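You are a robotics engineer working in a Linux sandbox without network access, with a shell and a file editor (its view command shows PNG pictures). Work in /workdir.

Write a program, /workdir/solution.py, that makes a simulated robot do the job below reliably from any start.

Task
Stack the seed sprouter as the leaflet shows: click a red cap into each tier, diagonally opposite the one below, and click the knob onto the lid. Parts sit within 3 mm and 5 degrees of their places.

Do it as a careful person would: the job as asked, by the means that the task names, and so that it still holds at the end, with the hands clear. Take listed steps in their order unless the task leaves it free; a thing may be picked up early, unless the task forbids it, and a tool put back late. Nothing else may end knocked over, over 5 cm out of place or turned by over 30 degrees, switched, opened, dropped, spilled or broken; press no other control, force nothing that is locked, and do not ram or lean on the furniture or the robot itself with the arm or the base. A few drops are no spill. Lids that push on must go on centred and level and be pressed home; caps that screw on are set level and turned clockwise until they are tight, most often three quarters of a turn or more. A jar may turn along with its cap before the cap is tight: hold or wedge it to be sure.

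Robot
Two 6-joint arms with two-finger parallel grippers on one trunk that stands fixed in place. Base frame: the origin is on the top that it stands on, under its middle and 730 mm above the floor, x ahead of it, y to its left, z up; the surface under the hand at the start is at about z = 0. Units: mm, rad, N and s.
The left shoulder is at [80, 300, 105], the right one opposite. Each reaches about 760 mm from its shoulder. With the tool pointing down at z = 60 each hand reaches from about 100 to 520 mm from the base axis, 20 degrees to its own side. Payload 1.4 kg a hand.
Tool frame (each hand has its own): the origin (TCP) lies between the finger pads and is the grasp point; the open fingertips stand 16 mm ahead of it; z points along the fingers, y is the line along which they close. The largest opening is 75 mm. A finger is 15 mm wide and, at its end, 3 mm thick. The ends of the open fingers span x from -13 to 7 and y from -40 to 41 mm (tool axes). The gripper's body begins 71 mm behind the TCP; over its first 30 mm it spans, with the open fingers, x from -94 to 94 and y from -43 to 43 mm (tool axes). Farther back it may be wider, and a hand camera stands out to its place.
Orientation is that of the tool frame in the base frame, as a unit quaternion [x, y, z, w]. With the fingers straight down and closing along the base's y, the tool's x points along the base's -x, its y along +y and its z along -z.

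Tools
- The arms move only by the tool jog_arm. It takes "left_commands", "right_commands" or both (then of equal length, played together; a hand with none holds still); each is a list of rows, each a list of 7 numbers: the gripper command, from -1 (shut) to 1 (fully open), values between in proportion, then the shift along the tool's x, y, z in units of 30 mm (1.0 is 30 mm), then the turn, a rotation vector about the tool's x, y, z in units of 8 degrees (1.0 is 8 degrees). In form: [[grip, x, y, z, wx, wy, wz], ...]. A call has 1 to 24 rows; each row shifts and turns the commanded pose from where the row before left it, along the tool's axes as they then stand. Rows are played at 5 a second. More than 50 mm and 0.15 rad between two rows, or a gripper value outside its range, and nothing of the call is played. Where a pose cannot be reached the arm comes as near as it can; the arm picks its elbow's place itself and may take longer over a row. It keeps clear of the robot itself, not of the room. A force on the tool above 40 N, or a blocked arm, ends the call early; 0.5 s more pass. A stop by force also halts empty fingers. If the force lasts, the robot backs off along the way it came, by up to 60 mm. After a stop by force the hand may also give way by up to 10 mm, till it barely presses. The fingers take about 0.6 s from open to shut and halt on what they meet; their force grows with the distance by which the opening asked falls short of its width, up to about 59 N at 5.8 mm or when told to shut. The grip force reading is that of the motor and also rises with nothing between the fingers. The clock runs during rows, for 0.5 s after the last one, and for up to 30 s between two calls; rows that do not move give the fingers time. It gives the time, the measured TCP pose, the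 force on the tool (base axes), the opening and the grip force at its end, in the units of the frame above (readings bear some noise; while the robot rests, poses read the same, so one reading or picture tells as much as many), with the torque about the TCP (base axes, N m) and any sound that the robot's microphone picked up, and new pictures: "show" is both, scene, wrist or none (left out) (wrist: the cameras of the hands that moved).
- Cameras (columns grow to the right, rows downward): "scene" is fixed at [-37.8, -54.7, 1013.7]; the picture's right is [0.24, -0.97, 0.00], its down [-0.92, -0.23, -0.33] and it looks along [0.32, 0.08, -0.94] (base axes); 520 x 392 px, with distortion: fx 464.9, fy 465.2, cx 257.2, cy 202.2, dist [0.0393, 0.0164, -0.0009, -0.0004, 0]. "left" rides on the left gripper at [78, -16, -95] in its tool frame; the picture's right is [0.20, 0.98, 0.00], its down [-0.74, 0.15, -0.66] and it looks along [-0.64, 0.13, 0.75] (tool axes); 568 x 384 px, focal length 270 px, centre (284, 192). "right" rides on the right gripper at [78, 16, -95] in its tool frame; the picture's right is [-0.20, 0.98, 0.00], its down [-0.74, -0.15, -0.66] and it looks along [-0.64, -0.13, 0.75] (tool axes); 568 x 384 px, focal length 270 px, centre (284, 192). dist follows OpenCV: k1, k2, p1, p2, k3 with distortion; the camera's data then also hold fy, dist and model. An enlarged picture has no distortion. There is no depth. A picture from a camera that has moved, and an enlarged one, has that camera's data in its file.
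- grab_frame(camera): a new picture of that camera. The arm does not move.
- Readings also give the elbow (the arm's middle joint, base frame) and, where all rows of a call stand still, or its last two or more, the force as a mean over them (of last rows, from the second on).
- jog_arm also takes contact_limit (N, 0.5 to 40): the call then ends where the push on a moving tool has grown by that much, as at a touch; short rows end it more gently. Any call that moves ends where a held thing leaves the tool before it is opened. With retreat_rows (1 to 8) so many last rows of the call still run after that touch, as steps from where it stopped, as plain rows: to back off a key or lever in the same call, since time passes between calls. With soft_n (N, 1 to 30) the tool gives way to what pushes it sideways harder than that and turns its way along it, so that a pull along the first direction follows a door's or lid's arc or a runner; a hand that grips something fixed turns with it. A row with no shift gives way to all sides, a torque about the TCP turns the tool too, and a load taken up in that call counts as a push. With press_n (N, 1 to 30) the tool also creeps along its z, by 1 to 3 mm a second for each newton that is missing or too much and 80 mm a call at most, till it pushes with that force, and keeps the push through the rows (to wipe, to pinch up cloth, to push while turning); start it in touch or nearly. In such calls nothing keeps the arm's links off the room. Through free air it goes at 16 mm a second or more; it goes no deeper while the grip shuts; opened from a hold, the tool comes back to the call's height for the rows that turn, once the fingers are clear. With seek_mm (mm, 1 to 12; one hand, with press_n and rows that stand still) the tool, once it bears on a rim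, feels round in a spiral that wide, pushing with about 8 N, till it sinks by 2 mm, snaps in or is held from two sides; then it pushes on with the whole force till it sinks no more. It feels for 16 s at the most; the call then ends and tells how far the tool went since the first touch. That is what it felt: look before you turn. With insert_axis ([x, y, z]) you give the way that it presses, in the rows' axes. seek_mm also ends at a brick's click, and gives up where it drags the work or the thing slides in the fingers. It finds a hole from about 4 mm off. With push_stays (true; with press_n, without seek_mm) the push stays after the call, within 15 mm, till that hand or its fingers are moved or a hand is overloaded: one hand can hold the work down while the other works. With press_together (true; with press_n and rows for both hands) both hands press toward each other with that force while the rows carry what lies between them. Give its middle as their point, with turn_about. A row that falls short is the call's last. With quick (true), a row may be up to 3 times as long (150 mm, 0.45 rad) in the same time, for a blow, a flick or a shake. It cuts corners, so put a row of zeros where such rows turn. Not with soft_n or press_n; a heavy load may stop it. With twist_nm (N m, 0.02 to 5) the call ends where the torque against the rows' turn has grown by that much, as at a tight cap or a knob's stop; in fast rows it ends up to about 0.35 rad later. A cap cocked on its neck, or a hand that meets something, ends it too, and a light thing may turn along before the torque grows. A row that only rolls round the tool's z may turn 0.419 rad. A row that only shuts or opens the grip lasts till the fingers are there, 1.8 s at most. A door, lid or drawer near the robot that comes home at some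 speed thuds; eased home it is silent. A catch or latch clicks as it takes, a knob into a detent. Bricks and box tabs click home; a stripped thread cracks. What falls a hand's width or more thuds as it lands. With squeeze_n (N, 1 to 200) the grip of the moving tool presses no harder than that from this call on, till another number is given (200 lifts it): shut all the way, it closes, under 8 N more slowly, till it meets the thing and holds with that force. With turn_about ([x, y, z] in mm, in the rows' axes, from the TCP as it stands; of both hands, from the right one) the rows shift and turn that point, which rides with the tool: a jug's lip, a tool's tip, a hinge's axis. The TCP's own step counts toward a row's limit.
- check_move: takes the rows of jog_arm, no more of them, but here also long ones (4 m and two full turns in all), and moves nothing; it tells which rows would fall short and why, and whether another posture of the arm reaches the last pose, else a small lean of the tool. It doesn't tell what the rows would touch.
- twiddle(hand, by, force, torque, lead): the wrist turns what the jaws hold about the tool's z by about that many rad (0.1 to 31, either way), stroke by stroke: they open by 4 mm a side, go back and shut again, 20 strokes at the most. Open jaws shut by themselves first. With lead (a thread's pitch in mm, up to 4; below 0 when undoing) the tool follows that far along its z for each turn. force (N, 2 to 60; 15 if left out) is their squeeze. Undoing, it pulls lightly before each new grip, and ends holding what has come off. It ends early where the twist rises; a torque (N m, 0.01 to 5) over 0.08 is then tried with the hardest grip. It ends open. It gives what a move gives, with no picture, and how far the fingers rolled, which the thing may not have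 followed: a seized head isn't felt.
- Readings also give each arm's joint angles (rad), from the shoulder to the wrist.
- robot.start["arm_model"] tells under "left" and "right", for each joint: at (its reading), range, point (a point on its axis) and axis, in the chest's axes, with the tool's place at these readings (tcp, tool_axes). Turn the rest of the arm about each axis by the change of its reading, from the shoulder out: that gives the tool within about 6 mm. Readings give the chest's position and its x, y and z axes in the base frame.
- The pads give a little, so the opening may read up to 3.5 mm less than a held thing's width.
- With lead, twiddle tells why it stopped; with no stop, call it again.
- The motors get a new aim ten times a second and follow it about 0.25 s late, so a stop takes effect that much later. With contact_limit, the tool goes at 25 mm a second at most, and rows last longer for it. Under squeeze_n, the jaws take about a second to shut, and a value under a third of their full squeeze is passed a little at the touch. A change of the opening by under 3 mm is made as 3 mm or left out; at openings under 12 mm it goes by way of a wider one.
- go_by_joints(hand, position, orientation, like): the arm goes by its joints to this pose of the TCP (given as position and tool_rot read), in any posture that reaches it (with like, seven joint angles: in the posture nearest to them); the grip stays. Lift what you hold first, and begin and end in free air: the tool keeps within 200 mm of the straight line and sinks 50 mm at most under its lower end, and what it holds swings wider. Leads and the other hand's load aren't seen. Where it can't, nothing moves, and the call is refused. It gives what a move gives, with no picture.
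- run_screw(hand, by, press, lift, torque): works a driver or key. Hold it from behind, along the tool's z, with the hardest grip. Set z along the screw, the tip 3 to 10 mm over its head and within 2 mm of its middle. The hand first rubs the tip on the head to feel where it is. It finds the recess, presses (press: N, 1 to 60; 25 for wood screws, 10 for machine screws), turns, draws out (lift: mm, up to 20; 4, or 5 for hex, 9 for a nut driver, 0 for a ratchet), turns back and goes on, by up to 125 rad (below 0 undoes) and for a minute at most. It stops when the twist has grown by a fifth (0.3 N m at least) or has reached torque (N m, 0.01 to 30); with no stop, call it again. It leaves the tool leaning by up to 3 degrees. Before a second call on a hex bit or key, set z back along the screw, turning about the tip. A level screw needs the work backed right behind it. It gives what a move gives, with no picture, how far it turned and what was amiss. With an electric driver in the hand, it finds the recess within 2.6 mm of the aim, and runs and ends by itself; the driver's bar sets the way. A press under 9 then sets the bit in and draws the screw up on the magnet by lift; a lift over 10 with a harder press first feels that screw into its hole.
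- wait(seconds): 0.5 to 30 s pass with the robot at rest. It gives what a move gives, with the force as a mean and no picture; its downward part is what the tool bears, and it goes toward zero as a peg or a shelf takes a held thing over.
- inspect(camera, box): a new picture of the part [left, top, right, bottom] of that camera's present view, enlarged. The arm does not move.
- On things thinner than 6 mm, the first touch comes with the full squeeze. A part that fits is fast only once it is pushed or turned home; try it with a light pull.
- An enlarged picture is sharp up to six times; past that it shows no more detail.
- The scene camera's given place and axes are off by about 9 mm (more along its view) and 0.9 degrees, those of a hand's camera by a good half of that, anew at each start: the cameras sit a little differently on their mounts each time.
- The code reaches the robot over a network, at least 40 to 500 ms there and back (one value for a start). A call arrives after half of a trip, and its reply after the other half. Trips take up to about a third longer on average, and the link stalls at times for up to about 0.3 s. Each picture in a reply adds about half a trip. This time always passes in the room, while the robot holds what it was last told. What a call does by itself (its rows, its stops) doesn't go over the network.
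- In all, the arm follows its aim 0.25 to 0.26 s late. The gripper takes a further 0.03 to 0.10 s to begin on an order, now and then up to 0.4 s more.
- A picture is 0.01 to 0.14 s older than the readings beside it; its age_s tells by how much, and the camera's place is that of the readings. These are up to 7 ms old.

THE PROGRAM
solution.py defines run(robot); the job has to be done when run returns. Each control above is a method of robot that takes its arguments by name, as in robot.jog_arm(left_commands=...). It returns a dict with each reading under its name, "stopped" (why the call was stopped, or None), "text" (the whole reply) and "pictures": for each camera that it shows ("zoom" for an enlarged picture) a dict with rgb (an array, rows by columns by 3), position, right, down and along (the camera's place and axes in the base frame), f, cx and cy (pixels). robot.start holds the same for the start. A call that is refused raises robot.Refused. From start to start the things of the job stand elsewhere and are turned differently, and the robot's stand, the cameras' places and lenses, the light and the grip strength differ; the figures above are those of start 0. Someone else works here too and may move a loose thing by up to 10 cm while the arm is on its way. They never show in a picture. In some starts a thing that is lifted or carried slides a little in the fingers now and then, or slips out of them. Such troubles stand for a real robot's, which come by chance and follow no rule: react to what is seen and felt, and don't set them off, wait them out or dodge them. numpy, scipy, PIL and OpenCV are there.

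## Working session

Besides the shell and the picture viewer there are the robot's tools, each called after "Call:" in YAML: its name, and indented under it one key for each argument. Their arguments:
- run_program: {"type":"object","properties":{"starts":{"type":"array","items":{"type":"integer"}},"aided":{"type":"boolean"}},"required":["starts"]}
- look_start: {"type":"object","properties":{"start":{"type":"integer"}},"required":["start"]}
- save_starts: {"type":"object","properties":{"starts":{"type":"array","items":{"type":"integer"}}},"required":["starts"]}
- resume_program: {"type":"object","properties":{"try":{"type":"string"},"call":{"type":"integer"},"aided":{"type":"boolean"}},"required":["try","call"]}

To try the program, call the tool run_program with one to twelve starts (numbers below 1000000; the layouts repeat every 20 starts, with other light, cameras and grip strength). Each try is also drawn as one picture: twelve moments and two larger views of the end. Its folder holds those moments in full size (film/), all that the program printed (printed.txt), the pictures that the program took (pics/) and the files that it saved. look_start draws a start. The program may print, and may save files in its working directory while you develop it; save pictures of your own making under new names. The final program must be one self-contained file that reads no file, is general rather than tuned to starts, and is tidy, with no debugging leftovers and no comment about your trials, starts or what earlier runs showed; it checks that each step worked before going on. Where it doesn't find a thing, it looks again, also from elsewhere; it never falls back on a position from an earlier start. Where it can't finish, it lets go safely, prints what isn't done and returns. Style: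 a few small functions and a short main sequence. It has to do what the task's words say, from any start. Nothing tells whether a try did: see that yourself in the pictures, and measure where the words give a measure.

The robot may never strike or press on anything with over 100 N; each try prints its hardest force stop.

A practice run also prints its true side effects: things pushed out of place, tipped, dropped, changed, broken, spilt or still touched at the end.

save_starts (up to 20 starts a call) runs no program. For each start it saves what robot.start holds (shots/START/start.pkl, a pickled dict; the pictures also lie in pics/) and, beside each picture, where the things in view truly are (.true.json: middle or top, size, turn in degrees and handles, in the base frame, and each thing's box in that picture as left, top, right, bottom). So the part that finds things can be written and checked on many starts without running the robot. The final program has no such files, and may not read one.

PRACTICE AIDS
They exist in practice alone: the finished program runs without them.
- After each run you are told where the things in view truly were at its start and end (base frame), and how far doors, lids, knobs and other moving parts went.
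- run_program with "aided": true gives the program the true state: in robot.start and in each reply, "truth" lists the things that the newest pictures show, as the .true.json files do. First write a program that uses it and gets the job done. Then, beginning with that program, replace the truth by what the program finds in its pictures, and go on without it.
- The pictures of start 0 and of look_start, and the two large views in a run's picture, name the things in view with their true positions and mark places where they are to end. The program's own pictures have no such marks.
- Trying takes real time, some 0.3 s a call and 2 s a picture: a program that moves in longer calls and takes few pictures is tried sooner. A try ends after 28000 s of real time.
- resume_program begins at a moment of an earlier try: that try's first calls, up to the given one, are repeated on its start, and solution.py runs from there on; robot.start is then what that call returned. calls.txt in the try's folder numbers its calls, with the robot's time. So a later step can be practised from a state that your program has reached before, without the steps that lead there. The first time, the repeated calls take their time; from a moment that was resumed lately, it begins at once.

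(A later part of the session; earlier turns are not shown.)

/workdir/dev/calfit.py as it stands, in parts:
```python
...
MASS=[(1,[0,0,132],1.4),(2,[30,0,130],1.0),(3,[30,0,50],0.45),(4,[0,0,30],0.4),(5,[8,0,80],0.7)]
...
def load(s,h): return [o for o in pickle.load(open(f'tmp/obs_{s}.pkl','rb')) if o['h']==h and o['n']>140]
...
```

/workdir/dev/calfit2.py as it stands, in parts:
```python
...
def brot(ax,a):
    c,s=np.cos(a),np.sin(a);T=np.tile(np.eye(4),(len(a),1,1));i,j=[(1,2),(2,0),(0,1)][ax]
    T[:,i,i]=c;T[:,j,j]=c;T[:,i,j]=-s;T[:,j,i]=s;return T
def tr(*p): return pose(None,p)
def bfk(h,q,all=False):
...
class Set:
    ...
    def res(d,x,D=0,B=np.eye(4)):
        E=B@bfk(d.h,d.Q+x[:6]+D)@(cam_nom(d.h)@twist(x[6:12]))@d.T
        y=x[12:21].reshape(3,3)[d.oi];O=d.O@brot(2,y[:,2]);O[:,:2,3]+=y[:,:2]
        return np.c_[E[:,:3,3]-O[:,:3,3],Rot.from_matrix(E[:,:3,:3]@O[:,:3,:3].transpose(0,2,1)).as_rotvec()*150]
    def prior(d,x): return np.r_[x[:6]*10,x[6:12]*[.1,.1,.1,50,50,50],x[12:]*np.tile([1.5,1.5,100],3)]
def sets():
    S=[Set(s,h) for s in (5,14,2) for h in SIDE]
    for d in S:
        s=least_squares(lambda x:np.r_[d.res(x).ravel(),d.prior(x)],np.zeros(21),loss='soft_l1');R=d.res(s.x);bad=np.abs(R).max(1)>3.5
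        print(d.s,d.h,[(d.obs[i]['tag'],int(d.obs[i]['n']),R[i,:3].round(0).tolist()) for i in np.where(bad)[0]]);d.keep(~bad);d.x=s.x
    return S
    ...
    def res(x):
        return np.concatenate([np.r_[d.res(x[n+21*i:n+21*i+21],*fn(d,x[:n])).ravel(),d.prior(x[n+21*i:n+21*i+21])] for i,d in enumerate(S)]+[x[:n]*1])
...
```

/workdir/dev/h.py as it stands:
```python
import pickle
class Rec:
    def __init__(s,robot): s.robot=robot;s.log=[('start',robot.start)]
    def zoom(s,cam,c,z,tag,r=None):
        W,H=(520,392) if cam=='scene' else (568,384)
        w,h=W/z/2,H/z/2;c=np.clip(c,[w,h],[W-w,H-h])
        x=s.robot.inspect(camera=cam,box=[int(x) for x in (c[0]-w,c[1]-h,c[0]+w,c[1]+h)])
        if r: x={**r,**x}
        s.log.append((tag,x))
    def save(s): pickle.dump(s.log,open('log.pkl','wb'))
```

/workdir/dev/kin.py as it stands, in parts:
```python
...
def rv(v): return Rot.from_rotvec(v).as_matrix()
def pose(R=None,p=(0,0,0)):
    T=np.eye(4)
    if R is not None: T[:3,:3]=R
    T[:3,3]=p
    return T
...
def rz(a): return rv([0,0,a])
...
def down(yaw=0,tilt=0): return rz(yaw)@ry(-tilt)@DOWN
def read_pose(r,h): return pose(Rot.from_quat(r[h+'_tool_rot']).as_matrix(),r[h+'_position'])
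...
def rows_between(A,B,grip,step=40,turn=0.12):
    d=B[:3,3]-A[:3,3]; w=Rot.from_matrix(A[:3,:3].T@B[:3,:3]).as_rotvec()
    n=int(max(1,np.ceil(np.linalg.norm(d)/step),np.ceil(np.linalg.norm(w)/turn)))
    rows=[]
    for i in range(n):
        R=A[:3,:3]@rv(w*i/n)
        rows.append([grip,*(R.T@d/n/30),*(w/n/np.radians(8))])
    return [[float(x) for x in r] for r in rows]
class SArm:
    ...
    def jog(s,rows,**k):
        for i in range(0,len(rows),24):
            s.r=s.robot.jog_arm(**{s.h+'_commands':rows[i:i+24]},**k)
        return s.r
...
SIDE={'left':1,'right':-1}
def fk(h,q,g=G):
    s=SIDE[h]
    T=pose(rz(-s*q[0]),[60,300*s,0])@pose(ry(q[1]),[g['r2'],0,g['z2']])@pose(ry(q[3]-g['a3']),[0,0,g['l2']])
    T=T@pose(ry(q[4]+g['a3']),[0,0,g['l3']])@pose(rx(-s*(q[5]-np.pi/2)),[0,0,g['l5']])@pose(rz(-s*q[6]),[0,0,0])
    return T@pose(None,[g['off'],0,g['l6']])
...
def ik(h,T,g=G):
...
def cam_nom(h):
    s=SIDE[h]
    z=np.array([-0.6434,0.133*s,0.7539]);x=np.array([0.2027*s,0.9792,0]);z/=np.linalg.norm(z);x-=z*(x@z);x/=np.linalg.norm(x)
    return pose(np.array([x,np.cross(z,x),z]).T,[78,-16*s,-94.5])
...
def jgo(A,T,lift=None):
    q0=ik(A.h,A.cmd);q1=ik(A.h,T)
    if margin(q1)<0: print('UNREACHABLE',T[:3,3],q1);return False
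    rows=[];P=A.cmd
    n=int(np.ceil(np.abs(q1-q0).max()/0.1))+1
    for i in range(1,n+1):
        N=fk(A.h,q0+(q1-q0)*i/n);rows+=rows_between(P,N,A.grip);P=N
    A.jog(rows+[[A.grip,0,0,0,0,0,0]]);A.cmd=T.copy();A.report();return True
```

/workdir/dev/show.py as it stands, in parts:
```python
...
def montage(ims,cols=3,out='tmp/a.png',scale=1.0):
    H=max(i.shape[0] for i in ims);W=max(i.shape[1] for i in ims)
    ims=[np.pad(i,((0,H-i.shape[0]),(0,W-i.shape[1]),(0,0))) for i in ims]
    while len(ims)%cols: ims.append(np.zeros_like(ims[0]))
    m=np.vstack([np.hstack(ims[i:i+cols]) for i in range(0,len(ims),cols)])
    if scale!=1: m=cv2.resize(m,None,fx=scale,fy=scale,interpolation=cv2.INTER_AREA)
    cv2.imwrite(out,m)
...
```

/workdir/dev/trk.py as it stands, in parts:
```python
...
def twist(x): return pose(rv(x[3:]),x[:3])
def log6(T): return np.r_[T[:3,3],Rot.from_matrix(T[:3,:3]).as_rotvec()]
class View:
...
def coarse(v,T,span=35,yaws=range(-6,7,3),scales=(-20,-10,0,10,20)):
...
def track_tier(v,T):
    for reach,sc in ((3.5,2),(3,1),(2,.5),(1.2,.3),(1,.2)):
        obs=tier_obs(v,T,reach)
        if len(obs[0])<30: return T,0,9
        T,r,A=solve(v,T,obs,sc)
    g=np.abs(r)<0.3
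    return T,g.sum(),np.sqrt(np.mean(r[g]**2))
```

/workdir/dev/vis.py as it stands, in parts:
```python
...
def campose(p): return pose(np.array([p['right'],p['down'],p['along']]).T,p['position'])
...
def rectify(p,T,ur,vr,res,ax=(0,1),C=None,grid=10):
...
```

Call:
run_program:
  starts: [5]

```text
start 5: the program ran to its end; ended at 259 s after 142 calls; force stops 0; side effects: none; picture: runs/006_start5/film.png
truly, at the start (base frame, mm): sprouter base middle [276.0, -36.0, 25.0], turned 15.0 degrees; sprouting tier middle [268.0, 252.0, 32.0], turned -90.0 degrees; sprouting tier middle [446.0, 291.0, 32.0], turned 176.0 degrees; sprouting tier middle [268.0, -252.0, 32.0], turned -90.0 degrees; sprouter lid middle [472.0, -330.0, 22.0], turned 32.0 degrees; siphon cap middle [162.0, 389.0, 9.0], turned 72.0 degrees; siphon cap middle [379.0, 402.0, 19.0], turned -71.0 degrees; siphon cap middle [155.0, -349.0, 9.0], turned 78.0 degrees; sprouter knob middle [341.0, -392.0, 24.0], turned -124.0 degrees; sprouter tray board middle [345.0, 300.0, 5.0], turned -90.0 degrees; sprouter lid board middle [345.0, -300.0, 5.0], turned -90.0 degrees; leaflet middle [612.0, -14.0, 133.0], turned -90.0 degrees
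truly, at the end (base frame, mm): sprouter base middle [276.0, -36.0, 25.0], turned 15.0 degrees; sprouting tier middle [268.0, 252.0, 32.0], turned -90.0 degrees; sprouting tier middle [446.0, 291.0, 32.0], turned 176.0 degrees; sprouting tier middle [268.0, -252.0, 32.0], turned -90.0 degrees; sprouter lid middle [472.0, -330.0, 22.0], turned 32.0 degrees; siphon cap middle [162.0, 389.0, 9.0], turned 72.0 degrees; siphon cap middle [379.0, 402.0, 19.0], turned -71.0 degrees; siphon cap middle [155.0, -349.0, 9.0], turned 78.0 degrees; sprouter knob middle [341.0, -392.0, 24.0], turned -124.0 degrees; sprouter tray board middle [345.0, 300.0, 5.0], turned -90.0 degrees; sprouter lid board middle [345.0, -300.0, 5.0], turned -90.0 degrees; leaflet middle [612.0, -14.0, 133.0], turned -90.0 degrees
 20 [14.7 12.9 16.1 12.3 11.3  9.3] 15.2
S 16 [12.7 15.  13.6 16.4  9.8 12. ] 16.2
S 12 [12.4 15.  13.  10.8 10.   9.6] 17.2
S 8 [ 8.8 12.9 14.4  5.1 10.2  9.7] 18.1
S 4 [ 8.6 13.1 13.6  5.5 10.1  9.5] 19.1
S 2 [ 6.8 10.2 12.   4.8  7.8  9.8] 20.1
S 0 [ 5.8  9.  12.2  2.   9.4 10.6] 21.0
S -2 [4.6 9.3 8.9 0.4 8.3 4.9] 22.0
S -4 [ 2.5 -0.2  9.4 -4.8  5.3  4.9] 23.1
S -6 [ 2.5  0.3  6.3 -4.   6.3  6.7] 24.0
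S -8 [ 0.2 -0.6  7.  -5.8  6.  -0.1] 25.0
S -10 [-3.4  0.6  1.4 -8.7  4.2  0.3] 26.0
S -12 [ -9.5  -1.5  -2.5 -10.5  -5.4  -7.2] 27.2
S -12 [ -9.7  -1.2  -2.4 -10.8  -5.4  -7.3] 28.1
S -12 [ -9.7  -1.2  -2.8 -10.4  -5.4  -7.3] 29.0
W [ -9.7  -1.7  -3.6 -10.9  -4.7  -7.4] 32.8
W [-10.1  -2.2  -5.2  -9.   -4.8  -7.9] 36.6
W [-10.7  -4.   -4.1 -10.7  -6.   -8.3] 40.3
plain [4.74, 1.98, 2.03, 1.76, 1.84] after wait 1.59
plain [1.94, 1.95, 1.11, 1.1, 1.0] after wait 0.93
plain [2.38, 0.91, 1.13, 0.97, 0.98] after wait 1.0
plain [2.28, 1.94, 2.03, 1.06, 0.92] after wait 1.04
plain [2.68, 2.92, 0.57, 0.7, 0.56] after wait 0.52
plain [2.77, 2.58, 2.07, 1.61, 0.93] after wait 0.88
dither [2.21, 1.05, 2.91, 1.96, 1.7] after wait 1.68
dither [2.67, 2.04, 2.08, 1.89, 1.74] after wait 1.78
dither [2.47, 2.23, 0.4, 3.67, 0.63] after wait 0.76
dither [0.76, 0.64, 0.94, 1.84, 5.2] after wait 4.95
dither [5.0, 0.55, 1.99, 1.74, 2.69] after wait 2.79
dither [2.21, 1.12, 1.23, 1.27, 0.31] after wait 0.18
dead [0.86, 1.08, 1.18, 1.14, 0.89] after wait 0.78
dead [1.26, 2.17, 3.14, 0.78, 1.59] after wait 1.59
dead [1.05, 1.06, 1.34, 0.62, 0.5] after wait 0.4
dead [1.2, 1.99, 1.08, 1.08, 0.83] after wait 1.0
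dead [0.97, 1.48, 0.75, 1.1, 1.62] after wait 1.75
dead [1.49, 1.37, 0.39, 1.59, 1.19] after wait 1.0
[-0.00839522 -0.01250529  0.         -0.01556844 -0.00487135 -0.00672056 -0.00776977] [-0.00079359  0.00899388 -0.          0.01176592  0.01081974  0.00082169  0.00649575]
[ -0.2027  -0.7382  -0.6434  78.6684   0.9792  -0.1545  -0.1313  17.9479  -0.0024  -0.6567   0.7542 -94.7433] [299.0, -100.8, 131.0] [ 206.3 -141.8  203.2] [0.696, 0.084, 0.0, 1.702, 1.107, 1.597, 0.094]
[ -0.2026  -0.7383  -0.6433  78.6932   0.9793  -0.1544  -0.1313  17.9482  -0.0024  -0.6566   0.7543 -94.6464] [299.0, -100.8, 131.0] [ 206.3 -141.8  203.1] [0.696, 0.084, 0.0, 1.702, 1.107, 1.599, 0.094]
[ -0.2025  -0.7384  -0.6432  78.6131   0.9793  -0.1543  -0.1312  17.892   -0.0024  -0.6566   0.7543 -94.6257] [298.9, -100.8, 131.0] [ 206.3 -141.8  203.1] [0.696, 0.084, 0.0, 1.702, 1.107, 1.599, 0.094]
```

```bash
cd /workdir; cat runs/006_start5/printed.txt
```

```text
S 0 [ -4.2  14.6 -13.7   5.8  -6.7  -6.7] 3.5
S 0 [ -4.   14.3 -13.4   5.8  -6.6  -6.5] 4.5
S 4 [-1.4 13.7 -5.9  4.9 -2.  -4.4] 5.4
S 8 [ 3.2 14.7 -3.2  4.9  2.3  2.2] 6.4
S 10 [ 5.4 13.2  1.4  4.4  3.6  2.4] 7.5
S 12 [ 7.1 14.1  1.8  9.5  3.3  2.4] 8.4
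S 14 [11.6 14.3  2.3  9.3 11.   9.8] 9.4
S 16 [11.  14.4  6.4  8.8  9.3  9.5] 10.3
S 18 [11.3 15.3  7.8 15.5  9.8  8.5] 11.3
S 20 [14.5 13.7 14.8 12.8 11.3  9.1] 12.3
S 20 [14.7 13.4 15.1 12.8 11.3  9.3] 13.2
S 20 [14.5 13.1 15.8 12.3 11.3  9.1] 14.2
S 20 [14.7 12.9 16.1 12.3 11.3  9.3] 15.2
S 16 [12.7 15.  13.6 16.4  9.8 12. ] 16.2
S 12 [12.4 15.  13.  10.8 10.   9.6] 17.2
S 8 [ 8.8 12.9 14.4  5.1 10.2  9.7] 18.1
S 4 [ 8.6 13.1 13.6  5.5 10.1  9.5] 19.1
S 2 [ 6.8 10.2 12.   4.8  7.8  9.8] 20.1
S 0 [ 5.8  9.  12.2  2.   9.4 10.6] 21.0
S -2 [4.6 9.3 8.9 0.4 8.3 4.9] 22.0
S -4 [ 2.5 -0.2  9.4 -4.8  5.3  4.9] 23.1
S -6 [ 2.5  0.3  6.3 -4.   6.3  6.7] 24.0
S -8 [ 0.2 -0.6  7.  -5.8  6.  -0.1] 25.0
S -10 [-3.4  0.6  1.4 -8.7  4.2  0.3] 26.0
S -12 [ -9.5  -1.5  -2.5 -10.5  -5.4  -7.2] 27.2
S -12 [ -9.7  -1.2  -2.4 -10.8  -5.4  -7.3] 28.1
S -12 [ -9.7  -1.2  -2.8 -10.4  -5.4  -7.3] 29.0
W [ -9.7  -1.7  -3.6 -10.9  -4.7  -7.4] 32.8
W [-10.1  -2.2  -5.2  -9.   -4.8  -7.9] 36.6
W [-10.7  -4.   -4.1 -10.7  -6.   -8.3] 40.3
plain [4.74, 1.98, 2.03, 1.76, 1.84] after wait 1.59
plain [1.94, 1.95, 1.11, 1.1, 1.0] after wait 0.93
plain [2.38, 0.91, 1.13, 0.97, 0.98] after wait 1.0
plain [2.28, 1.94, 2.03, 1.06, 0.92] after wait 1.04
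plain [2.68, 2.92, 0.57, 0.7, 0.56] after wait 0.52
plain [2.77, 2.58, 2.07, 1.61, 0.93] after wait 0.88
dither [2.21, 1.05, 2.91, 1.96, 1.7] after wait 1.68
dither [2.67, 2.04, 2.08, 1.89, 1.74] after wait 1.78
dither [2.47, 2.23, 0.4, 3.67, 0.63] after wait 0.76
dither [0.76, 0.64, 0.94, 1.84, 5.2] after wait 4.95
dither [5.0, 0.55, 1.99, 1.74, 2.69] after wait 2.79
dither [2.21, 1.12, 1.23, 1.27, 0.31] after wait 0.18
dead [0.86, 1.08, 1.18, 1.14, 0.89] after wait 0.78
dead [1.26, 2.17, 3.14, 0.78, 1.59] after wait 1.59
dead [1.05, 1.06, 1.34, 0.62, 0.5] after wait 0.4
dead [1.2, 1.99, 1.08, 1.08, 0.83] after wait 1.0
dead [0.97, 1.48, 0.75, 1.1, 1.62] after wait 1.75
dead [1.49, 1.37, 0.39, 1.59, 1.19] after wait 1.0
[-0.00839522 -0.01250529  0.         -0.01556844 -0.00487135 -0.00672056 -0.00776977] [-0.00079359  0.00899388 -0.          0.01176592  0.01081974  0.00082169  0.00649575]
[ -0.2027  -0.7382  -0.6434  78.6684   0.9792  -0.1545  -0.1313  17.9479  -0.0024  -0.6567   0.7542 -94.7433] [299.0, -100.8, 131.0] [ 206.3 -141.8  203.2] [0.696, 0.084, 0.0, 1.702, 1.107, 1.597, 0.094]
[ -0.2026  -0.7383  -0.6433  78.6932   0.9793  -0.1544  -0.1313  17.9482  -0.0024  -0.6566   0.7543 -94.6464] [299.0, -100.8, 131.0] [ 206.3 -141.8  203.1] [0.696, 0.084, 0.0, 1.702, 1.107, 1.599, 0.094]
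[ -0.2025  -0.7384  -0.6432  78.6131   0.9793  -0.1543  -0.1312  17.892   -0.0024  -0.6566   0.7543 -94.6257] [298.9, -100.8, 131.0] [ 206.3 -141.8  203.1] [0.696, 0.084, 0.0, 1.702, 1.107, 1.599, 0.094]
```

```bash
cd /workdir; cat > dev/e4.py <<'E'
def run(robot):
    np.set_printoptions(linewidth=200,suppress=True)
    h='right';a=SArm(robot,h);J=[0,1,3,4,5,6]
    T0=pose(down(0.6,0.25),[300,-100,130])
    for ax in range(3):
        e=np.eye(3)[ax]*(1,1,-1)[ax]
        jgo(a,pose(None,-e*25)@T0);jgo(a,T0);P=[];Q=[]
        for k in range(16):
            T=pose(None,e*0.4*k)@T0;a.jog(rows_between(a.cmd,T,1.));a.cmd=T
            P.append(read_pose(a.r,h)[:3,3]-T[:3,3]);Q.append(a.r['right_joint angles']-ik(h,T))
        print('jog',ax);print(np.array(P).T.round(1));print((np.array(Q).T[J]*1e3).round(0))
    for ax in range(2):
        e=np.eye(3)[ax]*(1,1,-1)[ax]
        P=[];Q=[];ts=[]
        for k in [-60]+list(range(12)):
            T=pose(None,e*0.4*k)@T0
            a.r=robot.go_by_joints(hand=h,position=T[:3,3].tolist(),orientation=Rot.from_matrix(T[:3,:3]).as_quat().tolist(),like=ik(h,T).tolist())
            P.append(read_pose(a.r,h)[:3,3]-T[:3,3]);Q.append(a.r['right_joint angles']-ik(h,T));ts.append(a.r['time'])
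        print('gbj',ax,np.diff(ts).round(1));print(np.array(P).T.round(1));print((np.array(Q).T[J]*1e3).round(0))
    print(a.r['text'][:200])
E
cat dev/kin.py dev/h.py dev/e4.py | sed 's/;A.report();return True/;return True/' > solution.py
```

```text
(no output)
```

Call:
run_program:
  starts: [5]
  aided: true

```text
start 5: the program ran to its end; ended at 82 s after 80 calls; force stops 0; side effects: none; picture: runs/007_start5/film.png
truly, at the start (base frame, mm): sprouter base middle [276.0, -36.0, 25.0], turned 15.0 degrees; sprouting tier middle [268.0, 252.0, 32.0], turned -90.0 degrees; sprouting tier middle [446.0, 291.0, 32.0], turned 176.0 degrees; sprouting tier middle [268.0, -252.0, 32.0], turned -90.0 degrees; sprouter lid middle [472.0, -330.0, 22.0], turned 32.0 degrees; siphon cap middle [162.0, 389.0, 9.0], turned 72.0 degrees; siphon cap middle [379.0, 402.0, 19.0], turned -71.0 degrees; siphon cap middle [155.0, -349.0, 9.0], turned 78.0 degrees; sprouter knob middle [341.0, -392.0, 24.0], turned -124.0 degrees; sprouter tray board middle [345.0, 300.0, 5.0], turned -90.0 degrees; sprouter lid board middle [345.0, -300.0, 5.0], turned -90.0 degrees; leaflet middle [612.0, -14.0, 133.0], turned -90.0 degrees
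truly, at the end (base frame, mm): sprouter base middle [276.0, -36.0, 25.0], turned 15.0 degrees; sprouting tier middle [268.0, 252.0, 32.0], turned -90.0 degrees; sprouting tier middle [446.0, 291.0, 32.0], turned 176.0 degrees; sprouting tier middle [268.0, -252.0, 32.0], turned -90.0 degrees; sprouter lid middle [472.0, -330.0, 22.0], turned 32.0 degrees; siphon cap middle [162.0, 389.0, 9.0], turned 72.0 degrees; siphon cap middle [379.0, 402.0, 19.0], turned -71.0 degrees; siphon cap middle [155.0, -349.0, 9.0], turned 78.0 degrees; sprouter knob middle [341.0, -392.0, 24.0], turned -124.0 degrees; sprouter tray board middle [345.0, 300.0, 5.0], turned -90.0 degrees; sprouter lid board middle [345.0, -300.0, 5.0], turned -90.0 degrees; leaflet middle [612.0, -14.0, 133.0], turned -90.0 degrees
  -3.  -3.  -3.  -3.  -4.  -4.  -4.]
 [ -2.  -2.  -3.  -3.  -3.  -3.  -4.  -4.  -4.  -4.  -4.  -5.  -5.  -5.  -5.  -6.]
 [ -4.  -5.  -6.  -3.  -4.  -5.  -6.  -7.  -8.  -7.  -8.  -6.  -7.  -8.  -7.  -7.]]
jog 2
[[-0.5 -0.5 -1.  -1.3 -1.5 -1.2 -1.3 -1.3 -1.3 -1.5 -1.1 -1.2 -1.2 -1.2 -1.4 -1.1]
 [ 1.7  1.5  1.6  0.4  0.7  0.7  0.7  0.7  0.5  0.3  0.7  0.7  0.6  0.6  0.8  0.3]
 [ 2.   1.7  1.2 -0.8 -0.5 -0.9 -0.5 -0.2 -0.4 -0.9 -1.2 -0.8 -0.4  0.  -1.5 -1.6]]
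[[  4.   2.   4.   2.   2.   2.   2.   2.   2.   2.   2.   2.   2.   2.   2.   1.]
 [  5.   5.   5.   4.   4.   5.   4.   4.   4.   4.   4.   4.   4.   4.   4.   4.]
 [-12. -11.  -9.  -0.  -2.  -2.  -3.  -5.  -2.  -1.   1.  -0.  -2.  -3.   2.   4.]
 [ 10.  11.   8.   5.   6.   3.   5.   6.   6.   3.   2.   3.   5.   7.   1.   1.]
 [ -2.  -2.  -2.  -2.  -2.  -2.  -2.  -2.  -2.  -2.  -2.  -2.  -2.  -2.  -2.  -2.]
 [  7.   5.   7.   5.   7.   5.   7.   7.   5.   5.   7.   5.   5.   5.   7.   5.]]
gbj 0 [1.  0.9 1.  1.  0.9 1.  0.9 1.  0.9 1.  1.  0.9]
[[ 3.2 -1.9 -2.  -2.3 -2.  -2.2 -2.3 -2.3 -2.2 -2.6 -2.9 -1.8 -1.9]
 [ 2.2  0.2  0.   0.   0.7  0.5  0.3 -0.1  0.1  0.1  0.1 -0.7 -0.5]
 [ 0.1 -0.3 -0.6 -0.6 -0.2 -0.2 -0.2  0.  -0.6 -0.6 -0.5 -1.  -0.5]]
[[ -6.   4.   5.   5.   6.   5.   5.   6.   4.   5.   6.   3.   4.]
 [ 10.  -9.  -8. -10.  -7.  -8.  -9. -10.  -6.  -8.  -9.  -7.  -8.]
 [-11.  12.  13.  13.   8.  10.  11.  11.  11.  12.  13.  12.  12.]
 [ -3.  -5.  -5.  -5.  -4.  -4.  -4.  -5.  -5.  -5.  -5.  -5.  -5.]
 [ -8.   1.   3.   3.   4.   4.   4.   4.   4.   5.   5.   3.   3.]
 [ -8.   8.   8.   9.  10.  10.  11.   9.  10.  11.  12.   9.  10.]]
gbj 1 [1.1 1.  1.  1.  0.9 1.  1.  0.9 1.  1.  1.1 1.2]
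[[ 1.6 -1.  -1.3 -1.2 -1.4 -1.4 -2.  -1.  -1.  -1.5 -1.5 -1.1 -1. ]
 [ 1.2 -2.5 -2.2 -2.6 -2.  -2.3 -2.2 -2.  -2.4 -1.9 -2.3 -2.1 -2.4]
 [-0.4 -0.6 -0.9 -0.8 -0.3 -0.2 -0.9 -0.5 -0.4 -1.  -1.  -0.6 -0.5]]
[[  4.  -5.  -4.  -5.  -4.  -5.  -3.  -4.  -5.  -4.  -5.  -6.  -7.]
 [ 12.  -9.  -8.  -9.  -8. -11.  -8.  -8.  -9.  -8.  -9.  -8.  -9.]
 [-10.  12.  12.  13.  12.  13.  14.  11.  12.  13.  13.  12.  12.]
 [  3.  -2.  -2.  -2.  -2.  -2.  -3.  -3.  -3.  -3.  -3.  -3.  -3.]
 [  9.  -2.  -4.  -5.  -5.  -5.  -5.  -6.  -6.  -4.  -4.  -4.  -5.]
 [  6.  -5.  -5.  -6.  -5.  -6.  -5.  -6.  -7.  -5.  -6.  -7.  -8.]]
time: 82.3
left_position: [396.8, 295.5, 113.3]
left_tool_rot: [-0.003, 1.0, -0.004, -0.008]
left_ft_force: [0.3, 0.8, 0.4]
left_moment: [-0.01, -0.02, 0.0]
left_width: 75.0
left_gripper_force: 0.1
le
```

```bash
cd /workdir; head -22 runs/007_start5/printed.txt
```

```text
jog 0
[[-4.7 -3.8 -3.3 -3.7 -4.  -3.5 -2.8 -3.  -3.1 -3.2 -3.1 -3.4 -3.8 -3.6 -4.  -4.1]
 [-0.4 -0.5 -0.7 -0.7 -0.7 -1.4 -1.5 -1.6 -1.8 -1.9 -1.3 -1.3 -1.3 -1.4 -1.4 -1.7]
 [-1.7 -1.3 -1.1 -1.  -1.  -0.9 -0.4 -0.4 -0.4 -0.4 -0.7 -0.7 -0.6 -0.5 -0.5 -0.7]]
[[  9.   7.   5.   6.   7.   5.   4.   2.   3.   4.   3.   4.   4.   5.   6.   6.]
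 [ -7.  -4.  -5.  -6.  -7.  -8.  -7.  -8. -10.  -9.  -8.  -9.  -9. -10. -12. -13.]
 [ 14.  10.   9.  10.  10.  11.   9.  11.  12.  13.  10.  12.  13.  14.  16.  16.]
 [  3.   3.   3.   3.   3.   3.   2.   2.   2.   2.   2.   2.   2.   1.   1.   0.]
 [  3.   3.   3.   4.   4.   4.   4.   4.   5.   5.   5.   5.   5.   5.   6.   6.]
 [ 14.  10.   9.  10.  11.  11.   7.   8.   8.   9.   9.  10.  11.  12.  13.  11.]]
jog 1
[[-2.1 -1.7 -1.7 -1.5 -1.4 -1.4 -1.1 -1.1 -1.1 -1.4 -0.8 -1.4 -1.3 -1.3 -1.9 -1.5]
 [-2.  -1.9 -2.2 -1.7 -2.1 -2.5 -2.5 -2.9 -3.2 -2.9 -2.5 -2.1 -2.5 -2.8 -2.1 -2.2]
 [-0.1 -0.6 -0.6 -0.1 -0.1  0.  -1.  -0.9 -0.9 -1.1 -1.6 -1.2 -1.1 -1.1 -1.3 -0.6]]
[[ -1.  -2.  -3.  -2.  -3.  -4.  -5.  -6.  -7.  -5.  -6.  -3.  -4.  -5.  -3.  -4.]
 [-12.  -8.  -9.  -8.  -9. -10.  -8.  -9. -10. -11.  -5.  -6.  -7.  -8.  -9. -10.]
 [ 14.  13.  14.  12.  13.  14.  13.  14.  13.  14.  12.  14.  15.  14.  15.  14.]
 [ -2.  -2.  -2.  -2.  -2.  -3.  -3.  -3.  -3.  -3.  -3.  -3.  -3.  -4.  -4.  -4.]
 [ -2.  -2.  -3.  -3.  -3.  -3.  -4.  -4.  -4.  -4.  -4.  -5.  -5.  -5.  -5.  -6.]
 [ -4.  -5.  -6.  -3.  -4.  -5.  -6.  -7.  -8.  -7.  -8.  -6.  -7.  -8.  -7.  -7.]]
jog 2
[[-0.5 -0.5 -1.  -1.3 -1.5 -1.2 -1.3 -1.3 -1.3 -1.5 -1.1 -1.2 -1.2 -1.2 -1.4 -1.1]
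```

```bash
cd /workdir; cat > tmp/t.py <<'E'
import sys;sys.path.insert(0,'dev')
from calfit2 import *
np.set_printoptions(linewidth=200,suppress=True)
for s in (5,14,2):
  for h in SIDE:
    obs=[o for o in load(s,h) if o['tag'][0]=='h'];Xn=np.mean([inv(o['H'])@o['C'] for o in obs],0)
    out=[]
    for name,f in (('pose',lambda o:o['H']),('joint',lambda o:fk(h,o['q'])),('cam',lambda o:o['C']@inv(Xn))):
        E=[f(o)@Xn@o['T'] for o in obs];D=np.array([log6(inv(E[0])@e) for e in E])
        # error of the object's position at the TCP's distance
        P=np.array([(e@inv(o['T'])@inv(Xn))[:3,3]-(E[0]@inv(o['T'])@inv(Xn))[:3,3] for e,o in zip(E,obs)])
        out.append(f"{name} {P.std(0).round(2)} {(D[:,3:].std(0)*1e3).round(1)}")
    print(s,h,*out)
E
OMP_NUM_THREADS=1 python3 tmp/t.py
cat > dev/e4.py <<'E'
def run(robot):
    np.set_printoptions(linewidth=200,suppress=True)
    rng=np.random.default_rng(1);h='right';a=SArm(robot,h);J=[0,1,3,4,5,6]
    T0=pose(down(0.6,0.25),[300,-100,130]);jgo(a,T0)
    def send(q,mode):
        N=fk(h,q)
        if mode=='gbj': a.r=robot.go_by_joints(hand=h,position=N[:3,3].tolist(),orientation=Rot.from_matrix(N[:3,:3]).as_quat().tolist(),like=q.tolist())
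        else: a.jog(rows_between(a.cmd,N,1.)+[[1,0,0,0,0,0,0]]*(3 if mode=='jog3' else 0))
        a.cmd=N
        return ik(h,read_pose(a.r,h))
    tg=[T0@pose(None,rng.normal(0,3,3)) for i in range(8)]
    def err(T): return (read_pose(a.r,h)[:3,3]-T[:3,3])
    band=np.array([4,7,0,9,6,7,7])*1e-3
    for mode,law in (('gbj','dead'),('jog','dead'),('gbj','cart'),('jog','cart'),('jog3','cart')):
        q=ik(h,read_pose(a.r,h));bias=np.zeros(7);E=[]
        for T in tg:
            qt=ik(h,T);es=[]
            for it in range(6):
                d=qt-q
                if law=='dead' or it==0:
                    u=bias+band*np.tanh(d/1.5e-3)
                    q=send(qt+u,mode);bias+=0.4*(qt-q)
                else:
                    q=send(ik(h,pose(None,-0.8*err(T))@a.cmd),mode)
                es.append(float(np.linalg.norm(err(T))))
            E.append(es)
        E=np.array(E);print(mode,law,'mean',E.mean(0).round(2),'best so far',np.minimum.accumulate(E,1).mean(0).round(2),(bias*1e3).round(0))
E
cat dev/kin.py dev/h.py dev/e4.py | sed 's/;A.report();return True/;return True/' > solution.py
```

```text
5 left pose [0.15 0.48 0.27] [1.7 0.9 2. ] joint [0.17 0.56 0.29] [1.4 1.  1.4] cam [0.15 0.6  0.2 ] [1.6 0.8 1.5]
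5 right pose [0.24 0.33 0.17] [1.2 1.2 1.9] joint [0.28 0.44 0.21] [1.8 1.3 1.2] cam [0.23 0.36 0.16] [1.4 1.1 1.6]
14 left pose [0.21 0.4  0.09] [1.3 1.  1.5] joint [0.28 0.48 0.17] [1.2 1.3 1.6] cam [0.22 0.43 0.18] [0.6 0.9 1.4]
14 right pose [0.15 0.38 0.1 ] [1.2 1.1 2.1] joint [0.27 0.35 0.23] [1.3 1.3 2.1] cam [0.2  0.44 0.09] [0.9 0.9 2. ]
2 left pose [0.2  0.41 0.32] [0.9 1.4 1.9] joint [0.19 0.55 0.32] [1.6 1.3 2.1] cam [0.26 0.45 0.32] [0.9 1.3 2. ]
2 right pose [0.3  0.51 0.11] [2.2 1.5 1.9] joint [0.32 0.45 0.2 ] [2.4 1.6 1.9] cam [0.31 0.49 0.11] [1.9 1.6 1.5]
```

Call:
run_program:
  starts: [5]
  aided: true

```text
start 5: the program ran to its end; ended at 265 s after 241 calls; force stops 0; side effects: none; picture: runs/008_start5/film.png
truly, at the start (base frame, mm): sprouter base middle [276.0, -36.0, 25.0], turned 15.0 degrees; sprouting tier middle [268.0, 252.0, 32.0], turned -90.0 degrees; sprouting tier middle [446.0, 291.0, 32.0], turned 176.0 degrees; sprouting tier middle [268.0, -252.0, 32.0], turned -90.0 degrees; sprouter lid middle [472.0, -330.0, 22.0], turned 32.0 degrees; siphon cap middle [162.0, 389.0, 9.0], turned 72.0 degrees; siphon cap middle [379.0, 402.0, 19.0], turned -71.0 degrees; siphon cap middle [155.0, -349.0, 9.0], turned 78.0 degrees; sprouter knob middle [341.0, -392.0, 24.0], turned -124.0 degrees; sprouter tray board middle [345.0, 300.0, 5.0], turned -90.0 degrees; sprouter lid board middle [345.0, -300.0, 5.0], turned -90.0 degrees; leaflet middle [612.0, -14.0, 133.0], turned -90.0 degrees
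truly, at the end (base frame, mm): sprouter base middle [276.0, -36.0, 25.0], turned 15.0 degrees; sprouting tier middle [268.0, 252.0, 32.0], turned -90.0 degrees; sprouting tier middle [446.0, 291.0, 32.0], turned 176.0 degrees; sprouting tier middle [268.0, -252.0, 32.0], turned -90.0 degrees; sprouter lid middle [472.0, -330.0, 22.0], turned 32.0 degrees; siphon cap middle [162.0, 389.0, 9.0], turned 72.0 degrees; siphon cap middle [379.0, 402.0, 19.0], turned -71.0 degrees; siphon cap middle [155.0, -349.0, 9.0], turned 78.0 degrees; sprouter knob middle [341.0, -392.0, 24.0], turned -124.0 degrees; sprouter tray board middle [345.0, 300.0, 5.0], turned -90.0 degrees; sprouter lid board middle [345.0, -300.0, 5.0], turned -90.0 degrees; leaflet middle [612.0, -14.0, 133.0], turned -90.0 degrees
gbj dead mean [1.39 1.09 0.87 0.87 0.55 0.61] best so far [1.39 0.97 0.76 0.63 0.42 0.38] [-1. -2.  0.  0. -1. -2. -2.]
jog dead mean [1.74 1.   0.86 0.88 0.77 0.96] best so far [1.74 1.   0.77 0.6  0.52 0.52] [ 3.  1.  0. -4.  2.  1.  1.]
gbj cart mean [1.73 1.09 0.86 0.75 1.03 0.84] best so far [1.73 1.03 0.79 0.72 0.72 0.57] [ 1. -1.  0.  2. -2. -1.  2.]
jog cart mean [1.92 1.59 1.47 1.49 1.43 1.26] best so far [1.92 1.37 1.29 1.24 1.   0.97] [ 3. -2.  0. -2.  3. -0.  2.]
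jog3 cart mean [2.15 1.7  0.99 1.16 1.04 0.99] best so far [2.15 1.68 0.97 0.81 0.69 0.62] [-1. -2.  0.  2. -4. -1. -0.]
```

```bash
cd /workdir; cat > tmp/t.py <<'E'
import sys;sys.path.insert(0,'dev')
from calfit2 import *;from show import *
np.set_printoptions(linewidth=200,suppress=True)
cal={}
for h in SIDE:
    d=Set(5,h);s=least_squares(lambda x:np.r_[d.res(x).ravel(),d.prior(x)],np.zeros(21),loss='cauchy');cal[h]=s.x
pickle.dump(cal,open('tmp/cal5.pkl','wb'))
log=dict(pickle.load(open('runs/004_start5/log.pkl','rb')))
def C(r,h='right'):
    x=cal[h];return bfk(h,ik(h,read_pose(r,h))[J][None]+x[:6])[0]@cam_nom(h)@twist(x[6:12])
ims=[]
L=pose(rz(np.radians(32)),[472,-330,10])
for t in ('l2','l3','l4'): ims.append(rectify(log[t]['pictures']['zoom'],L@pose(None,[0,0,9]),(-70,70),(-70,70),0.25,C=C(log[t])))
B=pose(rz(np.radians(15)),[276,-36,0])
for t,z in (('b2',50),('b3',50),('b2',0)): ims.append(rectify(log[t]['pictures']['zoom'],B@pose(None,[0,0,z]),(-70,70),(-70,70),0.25,C=C(log[t])))
montage(ims,3)
E
OMP_NUM_THREADS=1 python3 tmp/t.py
```

```text
(no output)
```

View /workdir/tmp/a.png

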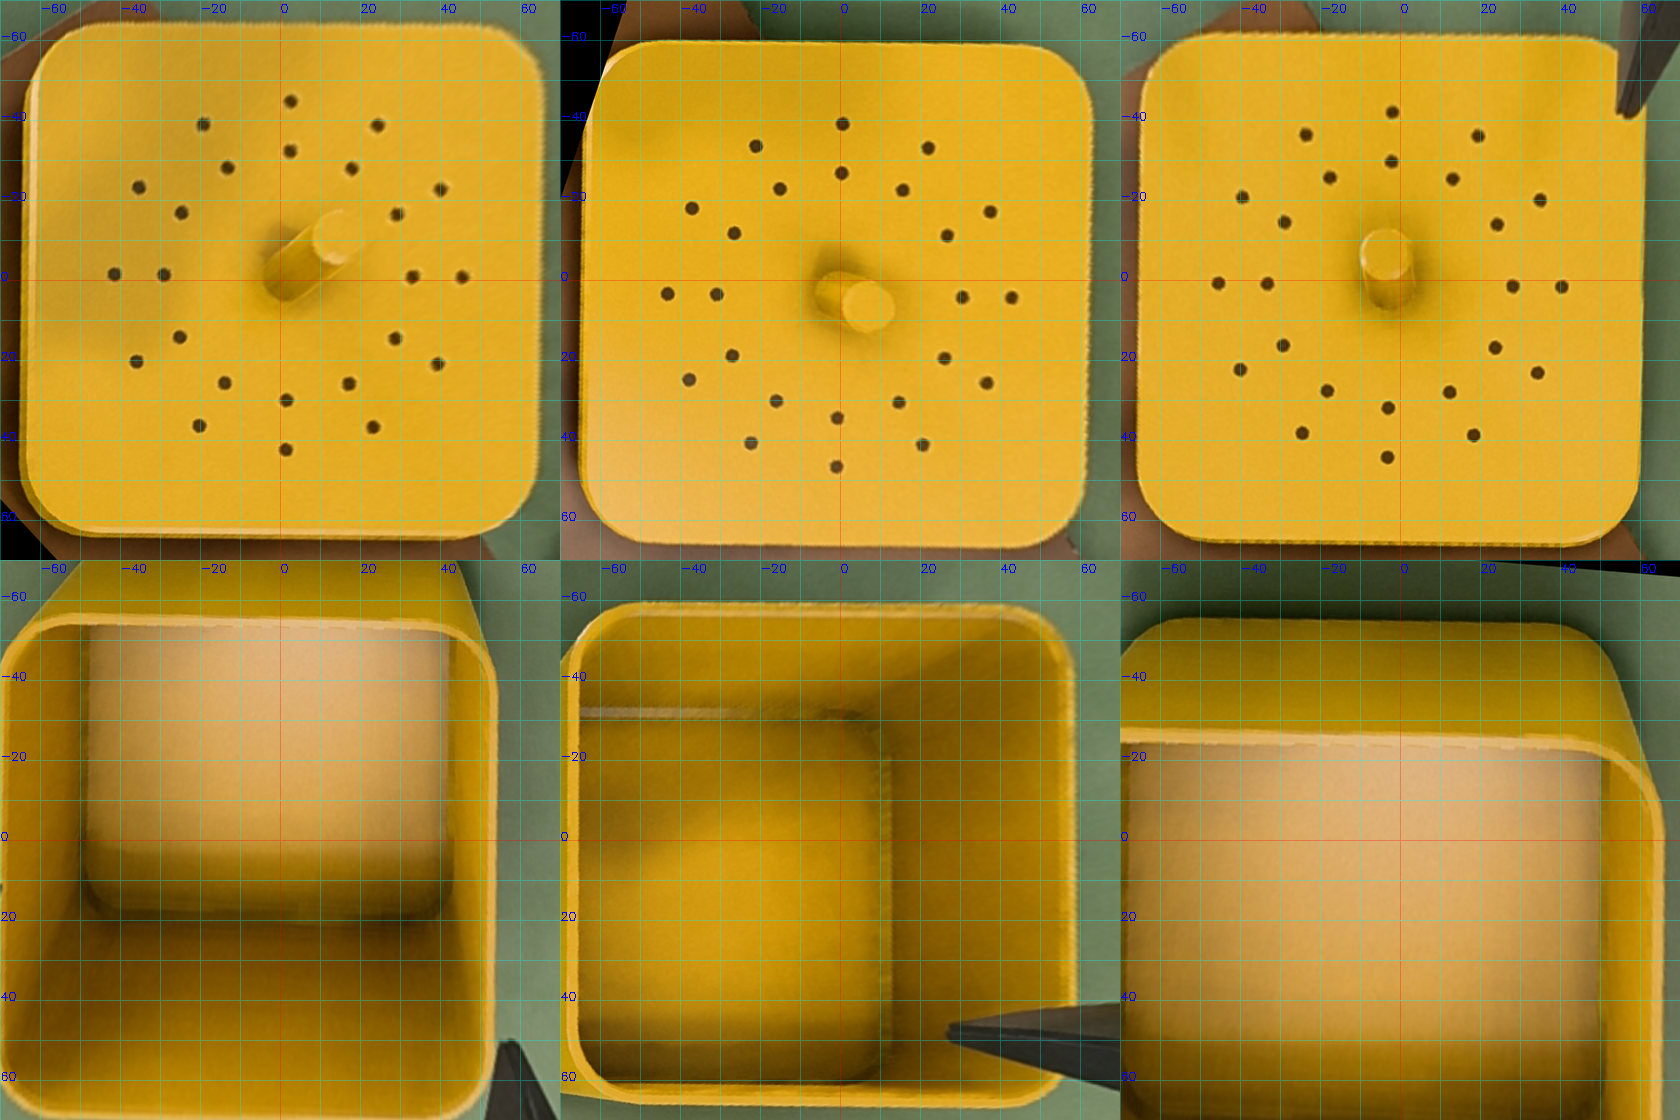

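```bash
cd /workdir; cat > tmp/t.py <<'E'
import sys;sys.path.insert(0,'dev')
from calfit2 import *;from show import *
np.set_printoptions(linewidth=200,suppress=True)
cal=pickle.load(open('tmp/cal5.pkl','rb'))
for h in SIDE:
    x=cal[h];d=Set(5,h);print(np.degrees(x[:6]).round(1),x[6:9].round(1),np.degrees(x[9:12]).round(2),x[12:].round(3),np.median(np.abs(d.res(x)),0).round(2),np.bincount(d.oi),np.degrees([d.Q[:,0].min(),d.Q[:,0].max()]))
for s in (14,2):
  for h in SIDE: d=Set(s,h);print(np.bincount(d.oi),np.degrees([d.Q[:,0].min(),d.Q[:,0].max()]))
# the same objects seen in run 3 and run 4
for run,tags in (('003',['tier_a','tier_b','tier_c']),('004',['t2','t3','t4','t5'])):
  log=dict(pickle.load(open(f'runs/{run}_start5/log.pkl','rb')))
  for t in tags:
    p=list(log[t]['pictures'].values())[0];x=cal['right'];Xg=pose(cam_nom('right')[:3,:3],[78.67,17.95,-94.7])
    H=campose(p)@inv(Xg);C=bfk('right',ik('right',H)[J][None]+x[:6])[0]@cam_nom('right')@twist(x[6:12])
    v=View(p);sc,T=coarse(v,inv(C)@pose(rz(-np.pi/2),[268,-252,10]));T,n,_=track_tier(v,T);print(run,t,n,(C@T)[:3,3].round(1),np.degrees(log6(C@T)[3:]).round(1))
E
OMP_NUM_THREADS=1 python3 tmp/t.py
```

```text
[ 1.1 -0.5  0.5 -0.4  1.9 -2.2] [-0.1  8.1  8.3] [ 0.26 -0.16 -0.05] [-0.847  1.537 -0.008  0.357  0.02  -0.008  0.     0.     0.   ] [0.19 0.39 0.17 0.37 0.32 0.3 ] [28 20] [-11.20080145  41.64951535]
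[ 0.3 -0.7  0.8  0.7 -0.7 -2.3] [-0.   2.8 -7.4] [-0.03 -0.29 -0.39] [-6.045 -0.138  0.008  0.     0.     0.     0.     0.     0.   ] [0.62 0.38 0.31 0.43 0.3  0.37] [48] [-18.52667101  44.02718314]
[43  5] [-14.16959718  48.63073781]
[45] [-18.04372612  35.91444605]
[25 23] [-6.11340663 41.70262113]
[48] [-21.99877281  40.48379404]
003 tier_a 129 [ 262.4 -251.4   10.7] [ -0.2   0.5 -89.4]
003 tier_b 169 [ 259.7 -252.8   10.5] [ -0.5   0.3 -89.8]
003 tier_c 170 [ 262.  -252.2   10. ] [ -0.    0.2 -89.6]
004 t2 174 [ 261.4 -249.9   10.2] [  0.1   0.2 -89.3]
004 t3 174 [ 258.7 -252.6    9.6] [ -0.2  -0.2 -89.8]
004 t4 171 [ 263.1 -250.6   10. ] [ -0.1  -0.1 -89.7]
004 t5 172 [ 260.  -251.8    9.9] [  0.3   0.1 -89.5]
```

```bash
cd /workdir; cat > tmp/t.py <<'E'
import sys;sys.path.insert(0,'dev')
from calfit2 import *
np.set_printoptions(linewidth=220,suppress=True)
import io,contextlib
with contextlib.redirect_stdout(io.StringIO()): S=sets()
def moments(h,Q):
    F=bfk(h,Q,True);M=np.zeros((len(Q),6,3))
    for l,c,m in MASS:
        p=F[l][:,:3,:3]@np.array(c,float)+F[l][:,:3,3]
        for j in range(l+1): M[:,j]+=np.einsum('nij,ni->nj',F[j][:,:3,:3],np.cross(p-F[j][:,:3,3],[0,0,-9.81e-3*m]))
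    return M
for d in S: d.M=moments(d.h,d.Q);d.sg=np.clip((d.QC-d.Q)/0.008,-1,1)
def btw(w,t=None):
    T=np.tile(np.eye(4),(len(w),1,1));T[:,:3,:3]=Rot.from_rotvec(w).as_matrix()
    if t is not None: T[:,:3,3]=t
    return T
def model(d,x,sh):
    s=SIDE[d.h];g=G;q=d.Q+x[:6]+d.sg*np.radians([-.2,-.01,0,-.03,-.08,-.11])+sh.get('dq',0)
    L=[tr(60,300*s,0),tr(20,0,g['z2']),tr(0,0,g['l2']),tr(0,0,g['l3']),tr(0,0,g['l5']),np.eye(4)]
    Rj=[brot(2,-s*q[:,0]),brot(1,q[:,1]),brot(1,q[:,2]-g['a3']),brot(1,q[:,3]+g['a3']),brot(0,-s*(q[:,4]-np.pi/2)),brot(2,-s*q[:,5])]
    T=np.eye(4)
    for j in range(6):
        T=T@L[j]
        if ('pre',j) in sh: T=T@sh['pre',j]
        T=T@Rj[j]
        if ('post',j) in sh: T=T@sh['post',j]
    Tc=d.T.copy()
    if 'scale' in sh: Tc[:,:3,3]*=sh['scale']
    E=T@tr(44,0,g['l6'])@(cam_nom(d.h)@twist(x[6:12]))@Tc@sh.get('obj',np.eye(4))
    y=x[12:21].reshape(3,3)[d.oi];O=d.O@brot(2,y[:,2]);O[:,:2,3]+=y[:,:2]
    return np.c_[E[:,:3,3]-O[:,:3,3],Rot.from_matrix(E[:,:3,:3]@O[:,:3,:3].transpose(0,2,1)).as_rotvec()*150]
def run(name,n,fn,own=0):
    m=21+own
    def parts(x):
        for i,d in enumerate(S):
            y=x[n+m*i:n+m*i+m];yield d,y,model(d,y,fn(d,x[:n],y[21:]))
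    def res(x): return np.concatenate([np.r_[R.ravel(),d.prior(y[:21])*np.r_[np.ones(12),np.ones(9)*3],y[21:]*10] for d,y,R in parts(x)]+[x[:n]*1])
    s=least_squares(res,np.r_[np.zeros(n),np.concatenate([np.r_[d.x,np.zeros(own)] for d in S])],method='lm',max_nfev=3000)
    R=np.vstack([R for d,y,R in parts(s.x)])
    print(name,'rms',np.sqrt((R**2).mean(0)).round(2),np.sqrt((R**2).mean()).round(3),'shared',np.degrees(s.x[:n]).round(3))
    if own:
        for d,y,R in parts(s.x): print('   ',np.degrees(y[:6]).round(1),np.degrees(y[21:]).round(2))
run('base',0,lambda d,x,y:{})
run('scale',2,lambda d,x,y:{'scale':1+x[0],'obj':tr(0,0,x[1]*57.3)})
run('flex',18,lambda d,x,y:{('post',j):btw(d.M[:,j]*x[3*j:3*j+3]) for j in range(6)})
run('basetilt own',0,lambda d,x,y:{('pre',0):pose(rv([y[0],y[1],0]))},2)
run('lengths',5,lambda d,x,y:{('pre',1):tr(x[0]*57.3,0,x[1]*57.3),('pre',2):tr(0,0,x[2]*57.3),('pre',3):tr(0,0,x[3]*57.3),('pre',4):tr(0,0,x[4]*57.3)})
run('gain own',0,lambda d,x,y:{'dq':(d.Q-d.Q.mean(0))*y},6)
run('misalign own',0,lambda d,x,y:{('pre',0):pose(rv([y[0],y[1],0])),('pre',1):pose(rv([y[2],0,0])),('pre',3):pose(rv([y[3],0,y[4]])),('pre',5):pose(rv([0,y[5],0]))},6)
E
OMP_NUM_THREADS=1 python3 tmp/t.py
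```

```text
base rms [0.73 0.6  0.57 0.65 0.71 0.28] 0.609 shared []
scale rms [0.67 0.62 0.56 0.65 0.7  0.28] 0.596 shared [ 0.309 -4.665]
flex rms [0.5  0.53 0.52 0.52 0.53 0.32] 0.491 shared [-21.757  -0.016   0.     35.15    0.052  37.173 -12.678   0.183 -10.555  17.238  -1.826 -10.758 -25.373   2.989 -19.096   3.517   4.435 -19.408]
basetilt own rms [0.73 0.58 0.47 0.47 0.65 0.28] 0.55 shared []
    [ 1.   0.9  0.7 -1.   1.7 -1.9] [-0.03 -1.02]
    [-0.2  1.3 -1.9  1.8 -0.8 -2.4] [-0.09 -0.57]
    [ 0.1  1.1  1.3 -1.8  0.1  0.2] [-0.37 -1.5 ]
    [-0.8  1.1 -2.   2.3 -0.9 -2.2] [-0.26 -0.21]
    [-0.7  1.2  1.5 -2.1 -0.6  4.6] [-0.47 -1.77]
    [ 0.4 -0.8  2.4 -2.6  0.5 -0.1] [ 0.01 -0.68]
lengths rms [0.56 0.56 0.5  0.65 0.68 0.28] 0.554 shared [-0.698 -6.962  2.366 -1.46  -5.535]
gain own rms [0.58 0.49 0.45 0.54 0.64 0.29] 0.511 shared []
    [ 1.2 -0.4  0.9 -0.9  1.8 -1.8] [ 0.08 -0.16 -0.17 -0.67  0.76 -0.  ]
    [-0.   0.6 -1.4  1.4 -0.7 -2.3] [-0.4  -1.14  0.65 -0.61  0.65 -0.02]
    [ 0.2 -1.   2.1 -2.   0.2  0.4] [-0.02 -0.07 -0.09 -0.66  0.94 -0.01]
    [-0.5  0.9 -1.5  1.8 -0.7 -2. ] [-0.41 -0.95  0.88 -0.26  0.45  0.03]
    [-0.7 -1.3  2.3 -2.2 -0.6  4.7] [-0.06  0.62 -0.12  0.24  0.14 -0.01]
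    [ 0.5 -1.8  2.9 -2.8  0.6 -0.1] [ 0.04  0.16 -0.06  0.16  0.35 -0.04]
misalign own rms [0.72 0.58 0.44 0.45 0.64 0.31] 0.541 shared []
    [ 0.7  0.8  0.7 -1.1  2.1 -2. ] [-0.13 -0.98  0.34  0.27 -0.63  0.11]
    [-0.6  1.3 -1.9  1.5 -1.  -2.4] [-0.04 -0.57 -0.48 -0.41  0.29  0.27]
    [-0.   1.   1.3 -1.9 -0.5  0.1] [-0.48 -1.46  0.47 -0.01  0.26  0.19]
    [-0.8  1.1 -2.   2.2 -0.6 -2.3] [-0.12 -0.19 -0.13  0.18  0.26  0.11]
    [-0.4  1.1  1.4 -1.3 -1.   4.6] [-0.34 -1.63 -0.27 -0.32  0.53 -0.9 ]
    [ 0.5 -0.8  2.3 -2.4  1.  -0.2] [ 0.12 -0.66  0.05  0.23  0.31 -0.17]
```

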